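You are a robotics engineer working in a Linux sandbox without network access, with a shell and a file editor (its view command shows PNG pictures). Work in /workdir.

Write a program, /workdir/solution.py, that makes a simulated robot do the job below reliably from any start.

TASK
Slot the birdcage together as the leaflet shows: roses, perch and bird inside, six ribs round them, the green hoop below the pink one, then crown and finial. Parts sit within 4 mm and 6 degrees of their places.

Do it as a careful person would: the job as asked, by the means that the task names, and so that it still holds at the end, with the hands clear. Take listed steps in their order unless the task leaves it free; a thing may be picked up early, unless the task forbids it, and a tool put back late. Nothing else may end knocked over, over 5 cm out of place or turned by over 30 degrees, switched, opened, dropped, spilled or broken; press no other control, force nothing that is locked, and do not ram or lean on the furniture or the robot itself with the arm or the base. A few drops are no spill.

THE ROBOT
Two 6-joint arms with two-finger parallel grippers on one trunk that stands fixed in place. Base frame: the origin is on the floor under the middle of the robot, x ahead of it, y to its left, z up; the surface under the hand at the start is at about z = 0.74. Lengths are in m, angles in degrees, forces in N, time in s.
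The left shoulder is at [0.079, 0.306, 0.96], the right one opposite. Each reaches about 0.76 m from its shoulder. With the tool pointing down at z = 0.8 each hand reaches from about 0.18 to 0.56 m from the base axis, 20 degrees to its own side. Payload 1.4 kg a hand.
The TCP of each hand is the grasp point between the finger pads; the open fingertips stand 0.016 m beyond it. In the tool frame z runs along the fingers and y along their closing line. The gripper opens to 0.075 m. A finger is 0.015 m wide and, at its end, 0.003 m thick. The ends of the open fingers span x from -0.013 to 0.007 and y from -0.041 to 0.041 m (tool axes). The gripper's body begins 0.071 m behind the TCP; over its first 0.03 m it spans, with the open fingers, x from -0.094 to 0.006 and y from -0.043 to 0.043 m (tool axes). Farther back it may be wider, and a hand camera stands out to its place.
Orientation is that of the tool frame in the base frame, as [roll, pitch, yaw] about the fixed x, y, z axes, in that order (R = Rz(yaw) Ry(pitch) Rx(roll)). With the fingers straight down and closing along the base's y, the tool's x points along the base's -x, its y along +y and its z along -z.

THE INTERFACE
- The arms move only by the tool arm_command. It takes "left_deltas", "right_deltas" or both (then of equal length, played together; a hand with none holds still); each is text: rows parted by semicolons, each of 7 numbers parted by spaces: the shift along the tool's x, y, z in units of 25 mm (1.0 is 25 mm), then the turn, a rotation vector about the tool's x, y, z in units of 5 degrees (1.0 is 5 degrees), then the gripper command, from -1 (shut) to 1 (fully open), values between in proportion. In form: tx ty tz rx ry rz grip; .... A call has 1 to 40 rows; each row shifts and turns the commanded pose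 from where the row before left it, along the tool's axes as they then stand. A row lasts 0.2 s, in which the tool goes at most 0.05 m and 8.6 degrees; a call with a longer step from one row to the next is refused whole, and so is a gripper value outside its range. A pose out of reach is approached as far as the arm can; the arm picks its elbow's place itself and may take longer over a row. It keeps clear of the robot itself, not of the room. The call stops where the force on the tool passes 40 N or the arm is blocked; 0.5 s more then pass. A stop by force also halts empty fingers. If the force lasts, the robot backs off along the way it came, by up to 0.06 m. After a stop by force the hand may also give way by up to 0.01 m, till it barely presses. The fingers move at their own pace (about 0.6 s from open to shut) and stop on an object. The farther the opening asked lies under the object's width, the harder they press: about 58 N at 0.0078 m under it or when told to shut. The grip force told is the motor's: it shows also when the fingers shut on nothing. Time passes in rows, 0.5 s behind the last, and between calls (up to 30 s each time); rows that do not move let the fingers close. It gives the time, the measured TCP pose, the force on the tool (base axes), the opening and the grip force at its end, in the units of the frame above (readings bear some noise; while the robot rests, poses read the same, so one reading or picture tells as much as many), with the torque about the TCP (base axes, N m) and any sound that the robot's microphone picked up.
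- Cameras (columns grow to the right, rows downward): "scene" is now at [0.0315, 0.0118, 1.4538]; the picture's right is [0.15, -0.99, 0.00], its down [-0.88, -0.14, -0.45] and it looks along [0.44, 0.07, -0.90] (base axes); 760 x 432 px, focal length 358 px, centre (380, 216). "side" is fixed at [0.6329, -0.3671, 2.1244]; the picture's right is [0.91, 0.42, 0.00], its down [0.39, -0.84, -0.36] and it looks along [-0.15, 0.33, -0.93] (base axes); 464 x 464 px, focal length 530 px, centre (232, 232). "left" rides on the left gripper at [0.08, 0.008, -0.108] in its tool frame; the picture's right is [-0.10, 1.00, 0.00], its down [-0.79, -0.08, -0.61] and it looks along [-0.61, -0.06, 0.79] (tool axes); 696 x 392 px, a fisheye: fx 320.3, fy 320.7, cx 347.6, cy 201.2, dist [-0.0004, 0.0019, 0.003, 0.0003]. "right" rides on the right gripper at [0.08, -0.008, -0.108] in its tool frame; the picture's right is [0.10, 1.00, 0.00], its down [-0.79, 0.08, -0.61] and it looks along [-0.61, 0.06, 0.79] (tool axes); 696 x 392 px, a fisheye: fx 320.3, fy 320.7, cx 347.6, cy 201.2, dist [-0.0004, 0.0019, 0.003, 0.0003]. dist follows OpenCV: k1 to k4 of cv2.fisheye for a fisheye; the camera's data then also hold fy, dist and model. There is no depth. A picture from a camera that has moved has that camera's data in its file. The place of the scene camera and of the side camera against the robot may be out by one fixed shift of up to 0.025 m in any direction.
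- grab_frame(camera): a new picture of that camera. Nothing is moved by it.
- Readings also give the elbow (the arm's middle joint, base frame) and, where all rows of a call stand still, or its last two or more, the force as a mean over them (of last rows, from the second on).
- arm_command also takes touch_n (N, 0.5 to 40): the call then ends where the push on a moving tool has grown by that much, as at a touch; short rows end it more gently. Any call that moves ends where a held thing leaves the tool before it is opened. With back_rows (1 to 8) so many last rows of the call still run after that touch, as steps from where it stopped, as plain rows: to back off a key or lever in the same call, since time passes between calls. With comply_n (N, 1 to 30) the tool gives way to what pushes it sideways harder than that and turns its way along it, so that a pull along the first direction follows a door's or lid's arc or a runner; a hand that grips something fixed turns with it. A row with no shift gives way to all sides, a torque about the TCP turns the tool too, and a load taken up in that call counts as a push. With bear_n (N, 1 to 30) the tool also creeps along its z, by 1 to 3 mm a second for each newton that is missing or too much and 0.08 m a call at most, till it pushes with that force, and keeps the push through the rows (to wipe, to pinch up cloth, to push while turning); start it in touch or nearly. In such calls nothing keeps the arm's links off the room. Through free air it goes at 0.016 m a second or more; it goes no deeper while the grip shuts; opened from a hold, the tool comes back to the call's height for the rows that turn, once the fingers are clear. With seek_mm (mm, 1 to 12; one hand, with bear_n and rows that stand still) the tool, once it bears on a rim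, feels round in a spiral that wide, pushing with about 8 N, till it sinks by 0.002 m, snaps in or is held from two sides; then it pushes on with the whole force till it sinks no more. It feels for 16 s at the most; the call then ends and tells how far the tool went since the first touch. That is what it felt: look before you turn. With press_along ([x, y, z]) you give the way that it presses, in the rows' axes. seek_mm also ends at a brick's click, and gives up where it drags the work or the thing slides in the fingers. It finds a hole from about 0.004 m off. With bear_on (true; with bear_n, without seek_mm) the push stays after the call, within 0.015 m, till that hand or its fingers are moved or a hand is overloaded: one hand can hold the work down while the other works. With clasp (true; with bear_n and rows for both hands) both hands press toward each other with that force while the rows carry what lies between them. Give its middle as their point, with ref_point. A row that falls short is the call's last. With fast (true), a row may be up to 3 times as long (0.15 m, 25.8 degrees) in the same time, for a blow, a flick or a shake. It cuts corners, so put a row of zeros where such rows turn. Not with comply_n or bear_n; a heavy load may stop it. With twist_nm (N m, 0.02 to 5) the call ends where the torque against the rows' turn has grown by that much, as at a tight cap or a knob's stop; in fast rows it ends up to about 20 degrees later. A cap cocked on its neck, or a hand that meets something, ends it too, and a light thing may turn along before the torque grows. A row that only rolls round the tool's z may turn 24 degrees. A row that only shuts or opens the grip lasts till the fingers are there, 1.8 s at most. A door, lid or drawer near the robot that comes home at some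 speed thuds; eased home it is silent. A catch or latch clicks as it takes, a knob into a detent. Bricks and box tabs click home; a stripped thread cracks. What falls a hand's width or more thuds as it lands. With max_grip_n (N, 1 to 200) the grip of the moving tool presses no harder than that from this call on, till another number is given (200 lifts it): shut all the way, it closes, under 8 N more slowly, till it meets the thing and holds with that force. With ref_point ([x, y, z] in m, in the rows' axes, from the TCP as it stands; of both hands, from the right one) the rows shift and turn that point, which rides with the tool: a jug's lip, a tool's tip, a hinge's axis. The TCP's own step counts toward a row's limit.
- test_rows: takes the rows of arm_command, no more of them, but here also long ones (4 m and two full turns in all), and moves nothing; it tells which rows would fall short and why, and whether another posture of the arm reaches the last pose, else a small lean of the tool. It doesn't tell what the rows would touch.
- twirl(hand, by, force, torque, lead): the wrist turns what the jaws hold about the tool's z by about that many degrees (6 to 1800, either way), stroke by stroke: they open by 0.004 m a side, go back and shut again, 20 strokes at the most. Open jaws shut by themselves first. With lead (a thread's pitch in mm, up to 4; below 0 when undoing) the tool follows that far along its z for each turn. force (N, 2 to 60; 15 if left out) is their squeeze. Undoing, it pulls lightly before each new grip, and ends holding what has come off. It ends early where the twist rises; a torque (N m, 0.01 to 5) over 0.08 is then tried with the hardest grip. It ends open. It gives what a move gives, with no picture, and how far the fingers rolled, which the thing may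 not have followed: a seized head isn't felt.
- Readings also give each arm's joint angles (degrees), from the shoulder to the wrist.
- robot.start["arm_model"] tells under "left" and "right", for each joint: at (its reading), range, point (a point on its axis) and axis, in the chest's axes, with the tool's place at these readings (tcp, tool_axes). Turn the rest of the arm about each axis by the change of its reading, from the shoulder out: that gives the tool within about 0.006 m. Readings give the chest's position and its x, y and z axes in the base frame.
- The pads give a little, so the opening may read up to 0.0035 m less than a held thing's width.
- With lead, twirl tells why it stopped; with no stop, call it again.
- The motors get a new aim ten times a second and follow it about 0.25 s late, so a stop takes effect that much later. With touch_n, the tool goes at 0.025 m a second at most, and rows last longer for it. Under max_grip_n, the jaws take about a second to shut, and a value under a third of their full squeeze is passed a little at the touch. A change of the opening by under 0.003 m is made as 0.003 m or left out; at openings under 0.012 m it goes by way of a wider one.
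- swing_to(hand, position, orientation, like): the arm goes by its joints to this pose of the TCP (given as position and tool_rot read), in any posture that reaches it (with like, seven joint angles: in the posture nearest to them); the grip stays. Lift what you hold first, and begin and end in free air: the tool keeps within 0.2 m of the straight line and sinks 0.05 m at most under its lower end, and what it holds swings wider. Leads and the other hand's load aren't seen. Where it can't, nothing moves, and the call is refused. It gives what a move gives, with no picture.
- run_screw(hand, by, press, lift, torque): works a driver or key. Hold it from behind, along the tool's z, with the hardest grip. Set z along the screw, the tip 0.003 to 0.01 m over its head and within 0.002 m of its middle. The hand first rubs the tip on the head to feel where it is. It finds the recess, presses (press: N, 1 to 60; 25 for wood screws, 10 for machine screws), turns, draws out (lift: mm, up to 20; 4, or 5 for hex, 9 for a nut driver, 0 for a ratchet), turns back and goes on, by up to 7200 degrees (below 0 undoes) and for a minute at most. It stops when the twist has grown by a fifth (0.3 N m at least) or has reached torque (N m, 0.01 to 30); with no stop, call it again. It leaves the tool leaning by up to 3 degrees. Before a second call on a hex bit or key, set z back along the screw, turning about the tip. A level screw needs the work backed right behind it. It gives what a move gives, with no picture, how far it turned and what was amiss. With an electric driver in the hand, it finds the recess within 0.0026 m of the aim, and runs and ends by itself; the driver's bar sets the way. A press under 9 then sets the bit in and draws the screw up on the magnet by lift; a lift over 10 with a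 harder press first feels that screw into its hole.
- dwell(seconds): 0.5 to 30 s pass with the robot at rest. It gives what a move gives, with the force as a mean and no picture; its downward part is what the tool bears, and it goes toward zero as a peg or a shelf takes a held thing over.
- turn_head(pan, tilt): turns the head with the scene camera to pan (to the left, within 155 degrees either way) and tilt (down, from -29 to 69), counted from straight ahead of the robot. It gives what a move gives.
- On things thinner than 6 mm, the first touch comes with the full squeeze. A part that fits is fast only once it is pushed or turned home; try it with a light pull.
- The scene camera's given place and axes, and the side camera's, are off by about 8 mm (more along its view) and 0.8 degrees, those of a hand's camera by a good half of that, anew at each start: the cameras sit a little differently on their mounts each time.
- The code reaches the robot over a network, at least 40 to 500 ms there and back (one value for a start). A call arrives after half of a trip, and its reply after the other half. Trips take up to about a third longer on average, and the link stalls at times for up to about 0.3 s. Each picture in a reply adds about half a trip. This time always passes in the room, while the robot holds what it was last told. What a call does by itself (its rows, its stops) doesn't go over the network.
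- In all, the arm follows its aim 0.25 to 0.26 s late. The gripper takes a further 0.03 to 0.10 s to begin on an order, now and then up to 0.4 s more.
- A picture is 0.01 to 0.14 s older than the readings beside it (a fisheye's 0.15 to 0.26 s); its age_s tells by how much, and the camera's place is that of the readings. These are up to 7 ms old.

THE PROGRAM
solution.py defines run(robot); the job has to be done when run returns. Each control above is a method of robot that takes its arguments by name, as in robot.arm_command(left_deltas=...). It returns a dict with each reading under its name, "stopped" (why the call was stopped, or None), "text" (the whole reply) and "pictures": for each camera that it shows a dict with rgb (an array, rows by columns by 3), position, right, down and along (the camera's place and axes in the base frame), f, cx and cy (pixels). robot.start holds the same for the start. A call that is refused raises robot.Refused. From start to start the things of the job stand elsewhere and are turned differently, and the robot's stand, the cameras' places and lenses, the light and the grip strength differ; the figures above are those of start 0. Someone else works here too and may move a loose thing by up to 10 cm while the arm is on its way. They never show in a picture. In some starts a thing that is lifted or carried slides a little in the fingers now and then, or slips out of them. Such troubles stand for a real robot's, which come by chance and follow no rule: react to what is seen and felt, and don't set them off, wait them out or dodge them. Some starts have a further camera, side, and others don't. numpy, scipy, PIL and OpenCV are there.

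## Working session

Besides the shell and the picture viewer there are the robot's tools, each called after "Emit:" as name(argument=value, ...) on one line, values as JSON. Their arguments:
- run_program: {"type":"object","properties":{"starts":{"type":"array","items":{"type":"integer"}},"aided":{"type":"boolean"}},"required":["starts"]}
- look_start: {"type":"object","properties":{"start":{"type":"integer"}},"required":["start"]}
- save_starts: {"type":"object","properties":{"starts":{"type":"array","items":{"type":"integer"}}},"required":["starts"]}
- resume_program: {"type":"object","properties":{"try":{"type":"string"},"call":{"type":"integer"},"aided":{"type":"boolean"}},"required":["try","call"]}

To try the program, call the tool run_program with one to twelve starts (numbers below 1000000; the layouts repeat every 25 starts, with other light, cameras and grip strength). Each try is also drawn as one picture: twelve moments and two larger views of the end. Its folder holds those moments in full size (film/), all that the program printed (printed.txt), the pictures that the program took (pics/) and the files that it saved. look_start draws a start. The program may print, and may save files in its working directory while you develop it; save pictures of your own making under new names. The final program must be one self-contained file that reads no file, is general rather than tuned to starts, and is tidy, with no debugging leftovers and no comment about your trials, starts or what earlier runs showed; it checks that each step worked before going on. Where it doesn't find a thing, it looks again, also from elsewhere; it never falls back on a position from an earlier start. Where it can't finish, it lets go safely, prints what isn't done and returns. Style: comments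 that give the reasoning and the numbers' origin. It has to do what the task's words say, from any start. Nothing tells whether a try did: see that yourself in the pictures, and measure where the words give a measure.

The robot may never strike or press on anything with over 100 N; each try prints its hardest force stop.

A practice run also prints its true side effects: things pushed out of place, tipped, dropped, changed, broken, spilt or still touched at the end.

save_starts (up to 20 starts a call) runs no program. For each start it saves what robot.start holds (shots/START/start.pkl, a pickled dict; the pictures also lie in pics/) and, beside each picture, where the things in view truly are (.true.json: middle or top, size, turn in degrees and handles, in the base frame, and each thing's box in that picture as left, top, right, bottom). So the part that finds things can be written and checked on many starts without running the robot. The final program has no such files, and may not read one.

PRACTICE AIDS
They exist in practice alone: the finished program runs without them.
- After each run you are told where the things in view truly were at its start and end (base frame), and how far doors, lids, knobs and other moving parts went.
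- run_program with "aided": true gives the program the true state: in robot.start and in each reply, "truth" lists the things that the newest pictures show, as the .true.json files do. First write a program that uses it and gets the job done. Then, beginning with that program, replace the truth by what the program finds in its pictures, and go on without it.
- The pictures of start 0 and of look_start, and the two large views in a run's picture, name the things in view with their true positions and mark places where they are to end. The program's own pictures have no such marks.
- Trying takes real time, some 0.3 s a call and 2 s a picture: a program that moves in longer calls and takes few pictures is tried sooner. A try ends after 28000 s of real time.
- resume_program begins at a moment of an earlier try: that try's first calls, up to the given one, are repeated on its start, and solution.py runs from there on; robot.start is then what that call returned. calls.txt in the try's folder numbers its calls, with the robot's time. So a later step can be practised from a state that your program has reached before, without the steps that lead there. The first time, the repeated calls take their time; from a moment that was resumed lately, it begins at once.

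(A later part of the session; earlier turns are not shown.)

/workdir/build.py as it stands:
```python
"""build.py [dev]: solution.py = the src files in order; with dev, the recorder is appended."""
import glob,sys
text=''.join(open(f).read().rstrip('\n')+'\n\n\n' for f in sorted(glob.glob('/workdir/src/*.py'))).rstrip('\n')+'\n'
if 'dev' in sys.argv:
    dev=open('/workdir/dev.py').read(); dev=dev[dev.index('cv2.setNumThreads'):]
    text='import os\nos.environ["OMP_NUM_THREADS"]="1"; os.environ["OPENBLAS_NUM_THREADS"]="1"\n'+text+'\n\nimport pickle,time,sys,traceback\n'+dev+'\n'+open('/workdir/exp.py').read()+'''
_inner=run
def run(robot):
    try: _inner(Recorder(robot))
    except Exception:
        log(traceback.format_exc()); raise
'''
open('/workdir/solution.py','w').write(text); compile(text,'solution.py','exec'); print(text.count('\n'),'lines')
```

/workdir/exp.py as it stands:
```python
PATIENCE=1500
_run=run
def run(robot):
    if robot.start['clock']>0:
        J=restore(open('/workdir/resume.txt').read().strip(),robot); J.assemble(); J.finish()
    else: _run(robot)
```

Emit:
run_program(starts=[45,84,87,43,55,61,67,73])

```text
start 45: the program ran to its end; ended at 1079 s after 520 calls; force stops 0; side effects: none; picture: runs/020_start45/film.png
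truly, at the start (base frame, m): small pink rose middle [0.214, -0.015, 0.756], turned -58.0 degrees; small pink rose middle [0.203, 0.058, 0.756], turned 92.0 degrees; small pink rose middle [0.212, -0.171, 0.756], turned -3.0 degrees; gilt perch middle [0.23, 0.192, 0.755], turned -7.0 degrees; blue wooden bird middle [0.27, -0.14, 0.771], turned -70.0 degrees; white cage rib middle [0.437, 0.295, 0.839], turned 180.0 degrees; white cage rib middle [0.437, 0.249, 0.839], turned 180.0 degrees; white cage rib middle [0.437, 0.203, 0.839], turned 180.0 degrees; white cage rib middle [0.437, 0.157, 0.839], turned 180.0 degrees; white cage rib middle [0.437, 0.111, 0.839], turned 180.0 degrees; white cage rib middle [0.437, 0.065, 0.839], turned 180.0 degrees; green hoop middle [0.445, -0.267, 0.757], turned -90.0 degrees; pink hoop middle [0.445, -0.446, 0.757], turned -90.0 degrees; gilt crown middle [0.232, -0.273, 0.756], turned 28.0 degrees; white finial middle [0.213, -0.349, 0.76], turned 142.0 degrees; birdcage floor middle [0.435, -0.08, 0.758], turned -90.0 degrees
truly, at the end (base frame, m): small pink rose middle [0.45, -0.106, 0.778], turned 63.0 degrees; small pink rose middle [0.407, -0.081, 0.778], turned -134.0 degrees; small pink rose middle [0.45, -0.056, 0.778], turned -78.0 degrees; gilt perch middle [0.435, -0.081, 0.79], turned 75.0 degrees; blue wooden bird middle [0.435, -0.081, 0.834], turned -70.0 degrees; white cage rib middle [0.471, -0.06, 0.844], turned 30.0 degrees; white cage rib middle [0.436, -0.039, 0.844], turned 90.0 degrees; white cage rib middle [0.4, -0.059, 0.844], turned 150.0 degrees; white cage rib middle [0.4, -0.101, 0.844], turned -150.0 degrees; white cage rib middle [0.435, -0.121, 0.844], turned -90.0 degrees; white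 cage rib middle [0.471, -0.1, 0.844], turned -31.0 degrees; green hoop middle [0.435, -0.08, 0.809], turned -90.0 degrees; pink hoop middle [0.435, -0.079, 0.862], turned -90.0 degrees; gilt crown middle [0.435, -0.081, 0.936], turned 178.0 degrees; white finial middle [0.436, -0.081, 0.959], turned -70.0 degrees; birdcage floor middle [0.435, -0.08, 0.758], turned -90.0 degrees
The birdcage is together.

start 84: the program ran to its end; ended at 1169 s after 558 calls; force stops 0; side effects: none; picture: runs/020_start84/film.png
truly, at the start (base frame, m): small pink rose middle [0.226, -0.058, 0.762], turned 90.0 degrees; small pink rose middle [0.207, 0.13, 0.756], turned 26.0 degrees; small pink rose middle [0.214, -0.215, 0.756], turned -173.0 degrees; gilt perch middle [0.217, -0.263, 0.752], turned 98.0 degrees; blue wooden bird middle [0.321, 0.088, 0.757], turned 34.0 degrees; white cage rib middle [0.436, 0.295, 0.839], turned -180.0 degrees; white cage rib middle [0.436, 0.249, 0.839], turned -180.0 degrees; white cage rib middle [0.436, 0.203, 0.839], turned -180.0 degrees; white cage rib middle [0.436, 0.157, 0.839], turned -180.0 degrees; white cage rib middle [0.436, 0.111, 0.839], turned -180.0 degrees; white cage rib middle [0.436, 0.065, 0.839], turned -180.0 degrees; green hoop middle [0.445, -0.267, 0.757], turned -90.0 degrees; pink hoop middle [0.445, -0.446, 0.757], turned -90.0 degrees; gilt crown middle [0.278, -0.369, 0.756], turned 53.0 degrees; white finial middle [0.207, -0.3, 0.76], turned 20.0 degrees; birdcage floor middle [0.435, -0.08, 0.758], turned -90.0 degrees
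truly, at the end (base frame, m): small pink rose middle [0.45, -0.054, 0.778], turned -136.0 degrees; small pink rose middle [0.407, -0.08, 0.778], turned 161.0 degrees; small pink rose middle [0.45, -0.105, 0.778], turned -52.0 degrees; gilt perch middle [0.435, -0.08, 0.79], turned 136.0 degrees; blue wooden bird middle [0.436, -0.079, 0.834], turned -70.0 degrees; white cage rib middle [0.471, -0.059, 0.844], turned 30.0 degrees; white cage rib middle [0.436, -0.038, 0.844], turned 90.0 degrees; white cage rib middle [0.4, -0.059, 0.844], turned 150.0 degrees; white cage rib middle [0.4, -0.1, 0.844], turned -150.0 degrees; white cage rib middle [0.436, -0.121, 0.844], turned -90.0 degrees; white cage rib middle [0.471, -0.101, 0.844], turned -29.0 degrees; green hoop middle [0.434, -0.081, 0.809], turned -90.0 degrees; pink hoop middle [0.436, -0.08, 0.862], turned -90.0 degrees; gilt crown middle [0.436, -0.081, 0.936], turned 172.0 degrees; white finial middle [0.436, -0.08, 0.959], turned 169.0 degrees; birdcage floor middle [0.435, -0.08, 0.758], turned -90.0 degrees
Trying again, as the right hand was stopped on its way: stopped in row 6 (right hand): the held thing left the tool; the commanded pose is now the measured one
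Trying again, as the rib meets something over its place
Trying again, as the rib has turned too far in the fingers
The birdcage is together.

start 87: the program ran to its end; ended at 1183 s after 531 calls; force stops 0; side effects: none; picture: runs/020_start87/film.png
truly, at the start (base frame, m): small pink rose middle [0.349, 0.069, 0.762], turned -106.0 degrees; small pink rose middle [0.274, 0.139, 0.762], turned 143.0 degrees; small pink rose middle [0.227, 0.105, 0.755], turned -115.0 degrees; gilt perch middle [0.292, 0.082, 0.755], turned -107.0 degrees; blue wooden bird middle [0.29, -0.432, 0.757], turned 43.0 degrees; white cage rib middle [0.436, 0.245, 0.839], turned -180.0 degrees; white cage rib middle [0.436, 0.199, 0.839], turned -180.0 degrees; white cage rib middle [0.436, 0.153, 0.839], turned -180.0 degrees; white cage rib middle [0.436, 0.107, 0.839], turned -180.0 degrees; white cage rib middle [0.436, 0.061, 0.839], turned -180.0 degrees; white cage rib middle [0.436, 0.015, 0.839], turned -180.0 degrees; green hoop middle [0.445, -0.317, 0.757], turned -90.0 degrees; pink hoop middle [0.445, -0.496, 0.757], turned -90.0 degrees; gilt crown middle [0.292, -0.309, 0.756], turned -132.0 degrees; white finial middle [0.214, -0.215, 0.76], turned -157.0 degrees; teal craft board middle [0.4, -0.13, 0.753], turned -90.0 degrees
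truly, at the end (base frame, m): small pink rose middle [0.45, -0.155, 0.778], turned 164.0 degrees; small pink rose middle [0.45, -0.105, 0.778], turned 99.0 degrees; small pink rose middle [0.406, -0.13, 0.778], turned 165.0 degrees; gilt perch middle [0.435, -0.13, 0.79], turned 89.0 degrees; blue wooden bird middle [0.435, -0.129, 0.834], turned -71.0 degrees; white cage rib middle [0.435, -0.089, 0.844], turned 91.0 degrees; white cage rib middle [0.399, -0.109, 0.844], turned 150.0 degrees; white cage rib middle [0.399, -0.151, 0.844], turned -150.0 degrees; white cage rib middle [0.435, -0.171, 0.844], turned -90.0 degrees; white cage rib middle [0.47, -0.15, 0.844], turned -30.0 degrees; white cage rib middle [0.469, -0.109, 0.844], turned 30.0 degrees; green hoop middle [0.434, -0.13, 0.809], turned -90.0 degrees; pink hoop middle [0.435, -0.13, 0.862], turned -89.0 degrees; gilt crown middle [0.434, -0.13, 0.936], turned -174.0 degrees; white finial middle [0.435, -0.13, 0.959], turned 141.0 degrees; birdcage floor middle [0.435, -0.13, 0.758], turned -90.0 degrees
Trying again, as the right hand was stopped on its way: stopped in row 6 (right hand): the held thing left the tool; the commanded pose is now the measured one
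Trying again, as the bird has left the fingers
The birdcage is together.

start 43: the program ran to its end; ended at 1064 s after 536 calls; force stops 0; side effects: none; picture: runs/020_start43/film.png
truly, at the start (base frame, m): small pink rose middle [0.318, 0.238, 0.762], turned -180.0 degrees; small pink rose middle [0.333, 0.187, 0.762], turned 119.0 degrees; small pink rose middle [0.264, -0.185, 0.756], turned 9.0 degrees; gilt perch middle [0.292, 0.003, 0.755], turned 6.0 degrees; blue wooden bird middle [0.341, -0.306, 0.757], turned 5.0 degrees; white cage rib middle [0.487, 0.345, 0.839], turned 180.0 degrees; white cage rib middle [0.487, 0.299, 0.839], turned 180.0 degrees; white cage rib middle [0.487, 0.253, 0.839], turned 180.0 degrees; white cage rib middle [0.487, 0.207, 0.839], turned 180.0 degrees; white cage rib middle [0.487, 0.161, 0.839], turned 180.0 degrees; white cage rib middle [0.487, 0.115, 0.839], turned 180.0 degrees; green hoop middle [0.495, -0.217, 0.757], turned -90.0 degrees; pink hoop middle [0.495, -0.396, 0.757], turned -90.0 degrees; gilt crown middle [0.265, -0.282, 0.756], turned -82.0 degrees; white finial middle [0.271, 0.074, 0.766], turned 40.0 degrees; teal craft board middle [0.45, -0.03, 0.753], turned -90.0 degrees
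truly, at the end (base frame, m): small pink rose middle [0.497, -0.007, 0.778], turned 164.0 degrees; small pink rose middle [0.496, -0.057, 0.778], turned 59.0 degrees; small pink rose middle [0.454, -0.032, 0.778], turned 143.0 degrees; gilt perch middle [0.483, -0.032, 0.79], turned 164.0 degrees; blue wooden bird middle [0.482, -0.032, 0.834], turned -71.0 degrees; white cage rib middle [0.446, -0.052, 0.844], turned -150.0 degrees; white cage rib middle [0.447, -0.011, 0.844], turned 149.0 degrees; white cage rib middle [0.483, 0.009, 0.844], turned 90.0 degrees; white cage rib middle [0.482, -0.073, 0.844], turned -91.0 degrees; white cage rib middle [0.518, -0.053, 0.844], turned -31.0 degrees; white cage rib middle [0.519, -0.012, 0.844], turned 30.0 degrees; green hoop middle [0.483, -0.031, 0.809], turned -91.0 degrees; pink hoop middle [0.483, -0.031, 0.862], turned -91.0 degrees; gilt crown middle [0.483, -0.032, 0.936], turned -34.0 degrees; white finial middle [0.483, -0.032, 0.959], turned 10.0 degrees
Trying again, as the left hand met something on its way in to the perch
The birdcage is together.

start 55: the program ran to its end; ended at 1230 s after 663 calls; force stops 0; side effects: none; picture: runs/020_start55/film.png
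truly, at the start (base frame, m): small pink rose middle [0.21, -0.071, 0.756], turned -51.0 degrees; small pink rose middle [0.283, 0.196, 0.762], turned 73.0 degrees; small pink rose middle [0.213, 0.14, 0.756], turned 47.0 degrees; gilt perch middle [0.264, 0.272, 0.755], turned 120.0 degrees; blue wooden bird middle [0.329, -0.205, 0.757], turned 56.0 degrees; white cage rib middle [0.436, 0.345, 0.839], turned -180.0 degrees; white cage rib middle [0.436, 0.299, 0.839], turned -180.0 degrees; white cage rib middle [0.436, 0.253, 0.839], turned -180.0 degrees; white cage rib middle [0.436, 0.207, 0.839], turned -180.0 degrees; white cage rib middle [0.436, 0.161, 0.839], turned -180.0 degrees; white cage rib middle [0.436, 0.115, 0.839], turned -180.0 degrees; green hoop middle [0.445, -0.217, 0.757], turned -90.0 degrees; pink hoop middle [0.445, -0.396, 0.757], turned -90.0 degrees; gilt crown middle [0.224, -0.195, 0.756], turned -149.0 degrees; white finial middle [0.259, -0.285, 0.766], turned 145.0 degrees; teal craft board middle [0.4, -0.03, 0.753], turned -90.0 degrees
truly, at the end (base frame, m): small pink rose middle [0.45, -0.055, 0.778], turned -128.0 degrees; small pink rose middle [0.45, -0.005, 0.778], turned 149.0 degrees; small pink rose middle [0.407, -0.03, 0.778], turned 20.0 degrees; gilt perch middle [0.435, -0.03, 0.79], turned 41.0 degrees; blue wooden bird middle [0.435, -0.03, 0.834], turned -70.0 degrees; white cage rib middle [0.4, -0.009, 0.844], turned 150.0 degrees; white cage rib middle [0.435, 0.011, 0.844], turned 91.0 degrees; white cage rib middle [0.4, -0.05, 0.844], turned -149.0 degrees; white cage rib middle [0.435, -0.071, 0.844], turned -90.0 degrees; white cage rib middle [0.472, -0.051, 0.844], turned -30.0 degrees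; white cage rib middle [0.471, -0.009, 0.844], turned 30.0 degrees; green hoop middle [0.436, -0.031, 0.809], turned -91.0 degrees; pink hoop middle [0.434, -0.029, 0.862], turned -90.0 degrees; gilt crown middle [0.436, -0.03, 0.936], turned 1.0 degrees; white finial middle [0.436, -0.03, 0.959], turned -168.0 degrees
Trying again, as the rose is no longer where it was
Trying again, as the rose is no longer where it was
Trying again, as the rose is no longer where it was
Trying again, as the left hand met something on its way in to the bird
The birdcage is together.

start 61: the program ran to its end; ended at 1143 s after 591 calls; force stops 0; side effects: none; picture: runs/020_start61/film.png
truly, at the start (base frame, m): small pink rose middle [0.248, 0.233, 0.755], turned 65.0 degrees; small pink rose middle [0.205, 0.073, 0.749], turned 68.0 degrees; small pink rose middle [0.298, 0.287, 0.762], turned -122.0 degrees; gilt perch middle [0.273, 0.33, 0.755], turned -97.0 degrees; blue wooden bird middle [0.201, -0.045, 0.75], turned -68.0 degrees; white cage rib middle [0.436, 0.395, 0.839], turned -180.0 degrees; white cage rib middle [0.436, 0.349, 0.839], turned -180.0 degrees; white cage rib middle [0.436, 0.303, 0.839], turned -180.0 degrees; white cage rib middle [0.436, 0.257, 0.839], turned -180.0 degrees; white cage rib middle [0.436, 0.211, 0.839], turned -180.0 degrees; white cage rib middle [0.436, 0.165, 0.839], turned -180.0 degrees; green hoop middle [0.445, -0.167, 0.757], turned -90.0 degrees; pink hoop middle [0.445, -0.346, 0.757], turned -90.0 degrees; gilt crown middle [0.244, -0.178, 0.756], turned 28.0 degrees; white finial middle [0.265, -0.25, 0.766], turned 48.0 degrees; teal craft board middle [0.4, 0.02, 0.753], turned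 -90.0 degrees
truly, at the end (base frame, m): small pink rose middle [0.452, -0.001, 0.778], turned -61.0 degrees; small pink rose middle [0.409, 0.025, 0.778], turned -75.0 degrees; small pink rose middle [0.454, 0.049, 0.778], turned -79.0 degrees; gilt perch middle [0.438, 0.024, 0.79], turned 19.0 degrees; blue wooden bird middle [0.438, 0.024, 0.834], turned -72.0 degrees; white cage rib middle [0.437, -0.017, 0.844], turned -91.0 degrees; white cage rib middle [0.403, 0.045, 0.844], turned 149.0 degrees; white cage rib middle [0.44, 0.065, 0.844], turned 89.0 degrees; white cage rib middle [0.403, 0.004, 0.844], turned -151.0 degrees; white cage rib middle [0.474, 0.003, 0.844], turned -31.0 degrees; white cage rib middle [0.475, 0.044, 0.844], turned 29.0 degrees; green hoop middle [0.439, 0.023, 0.809], turned -90.0 degrees; pink hoop middle [0.438, 0.022, 0.862], turned -90.0 degrees; gilt crown middle [0.439, 0.022, 0.936], turned 88.0 degrees; white finial middle [0.439, 0.022, 0.959], turned 122.0 degrees; teal craft board middle [0.4, 0.02, 0.753], turned -90.0 degrees
The birdcage is together.

start 67: the program ran to its end; ended at 1074 s after 524 calls; force stops 0; side effects: none; picture: runs/020_start67/film.png
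truly, at the start (base frame, m): small pink rose middle [0.28, 0.134, 0.762], turned -135.0 degrees; small pink rose middle [0.307, 0.214, 0.762], turned -35.0 degrees; small pink rose middle [0.272, -0.011, 0.762], turned 123.0 degrees; gilt perch middle [0.37, 0.117, 0.755], turned 87.0 degrees; blue wooden bird middle [0.429, 0.144, 0.757], turned 91.0 degrees; white cage rib middle [0.487, 0.345, 0.839], turned 180.0 degrees; white cage rib middle [0.487, 0.299, 0.839], turned 180.0 degrees; white cage rib middle [0.487, 0.253, 0.839], turned 180.0 degrees; white cage rib middle [0.487, 0.207, 0.839], turned 180.0 degrees; white cage rib middle [0.487, 0.161, 0.839], turned 180.0 degrees; white cage rib middle [0.487, 0.115, 0.839], turned 180.0 degrees; green hoop middle [0.495, -0.217, 0.757], turned -90.0 degrees; pink hoop middle [0.495, -0.396, 0.757], turned -90.0 degrees; gilt crown middle [0.301, -0.215, 0.756], turned 2.0 degrees; white finial middle [0.303, -0.296, 0.766], turned -85.0 degrees; teal craft board middle [0.45, -0.03, 0.753], turned -90.0 degrees
truly, at the end (base frame, m): small pink rose middle [0.462, -0.056, 0.778], turned -165.0 degrees; small pink rose middle [0.506, -0.031, 0.778], turned -21.0 degrees; small pink rose middle [0.506, -0.081, 0.778], turned 18.0 degrees; gilt perch middle [0.491, -0.056, 0.79], turned 76.0 degrees; blue wooden bird middle [0.491, -0.056, 0.834], turned -69.0 degrees; white cage rib middle [0.491, -0.015, 0.844], turned 90.0 degrees; white cage rib middle [0.455, -0.035, 0.844], turned 150.0 degrees; white cage rib middle [0.455, -0.077, 0.844], turned -150.0 degrees; white cage rib middle [0.491, -0.097, 0.844], turned -90.0 degrees; white cage rib middle [0.527, -0.077, 0.844], turned -30.0 degrees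; white cage rib middle [0.527, -0.035, 0.844], turned 30.0 degrees; green hoop middle [0.491, -0.057, 0.809], turned -90.0 degrees; pink hoop middle [0.492, -0.056, 0.862], turned -90.0 degrees; gilt crown middle [0.491, -0.057, 0.936], turned 92.0 degrees; white finial middle [0.491, -0.058, 0.959], turned 149.0 degrees
Trying again, as the bird could not be lifted
Trying again, as the bird has left the fingers
Trying again, as the finial is no longer where it was
The birdcage is together.

start 73: the program ran to its end; ended at 1028 s after 519 calls; force stops 0; side effects: none; picture: runs/020_start73/film.png
truly, at the start (base frame, m): small pink rose middle [0.294, 0.287, 0.762], turned -32.0 degrees; small pink rose middle [0.201, -0.001, 0.756], turned -5.0 degrees; small pink rose middle [0.271, 0.022, 0.765], turned 119.0 degrees; gilt perch middle [0.321, 0.217, 0.755], turned -118.0 degrees; blue wooden bird middle [0.202, -0.198, 0.75], turned -27.0 degrees; white cage rib middle [0.436, 0.395, 0.839], turned -180.0 degrees; white cage rib middle [0.436, 0.349, 0.839], turned -180.0 degrees; white cage rib middle [0.436, 0.303, 0.839], turned -180.0 degrees; white cage rib middle [0.436, 0.257, 0.839], turned -180.0 degrees; white cage rib middle [0.436, 0.211, 0.839], turned -180.0 degrees; white cage rib middle [0.436, 0.165, 0.839], turned -180.0 degrees; green hoop middle [0.445, -0.167, 0.757], turned -90.0 degrees; pink hoop middle [0.445, -0.346, 0.757], turned -90.0 degrees; gilt crown middle [0.274, -0.251, 0.756], turned 63.0 degrees; white finial middle [0.227, 0.174, 0.766], turned 72.0 degrees; teal craft board middle [0.4, 0.02, 0.753], turned -90.0 degrees
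truly, at the end (base frame, m): small pink rose middle [0.45, 0.046, 0.778], turned -121.0 degrees; small pink rose middle [0.406, 0.02, 0.778], turned -140.0 degrees; small pink rose middle [0.45, -0.005, 0.778], turned -106.0 degrees; gilt perch middle [0.435, 0.02, 0.79], turned 134.0 degrees; blue wooden bird middle [0.435, 0.019, 0.834], turned -70.0 degrees; white cage rib middle [0.399, 0.0, 0.844], turned -150.0 degrees; white cage rib middle [0.399, 0.04, 0.844], turned 149.0 degrees; white cage rib middle [0.436, 0.062, 0.844], turned 90.0 degrees; white cage rib middle [0.435, -0.021, 0.844], turned -90.0 degrees; white cage rib middle [0.471, -0.001, 0.844], turned -30.0 degrees; white cage rib middle [0.471, 0.041, 0.844], turned 30.0 degrees; green hoop middle [0.436, 0.019, 0.809], turned -91.0 degrees; pink hoop middle [0.436, 0.02, 0.862], turned -90.0 degrees; gilt crown middle [0.434, 0.019, 0.936], turned 135.0 degrees; white finial middle [0.434, 0.019, 0.959], turned -33.0 degrees; teal craft board middle [0.4, 0.02, 0.753], turned -90.0 degrees
The birdcage is together.
```

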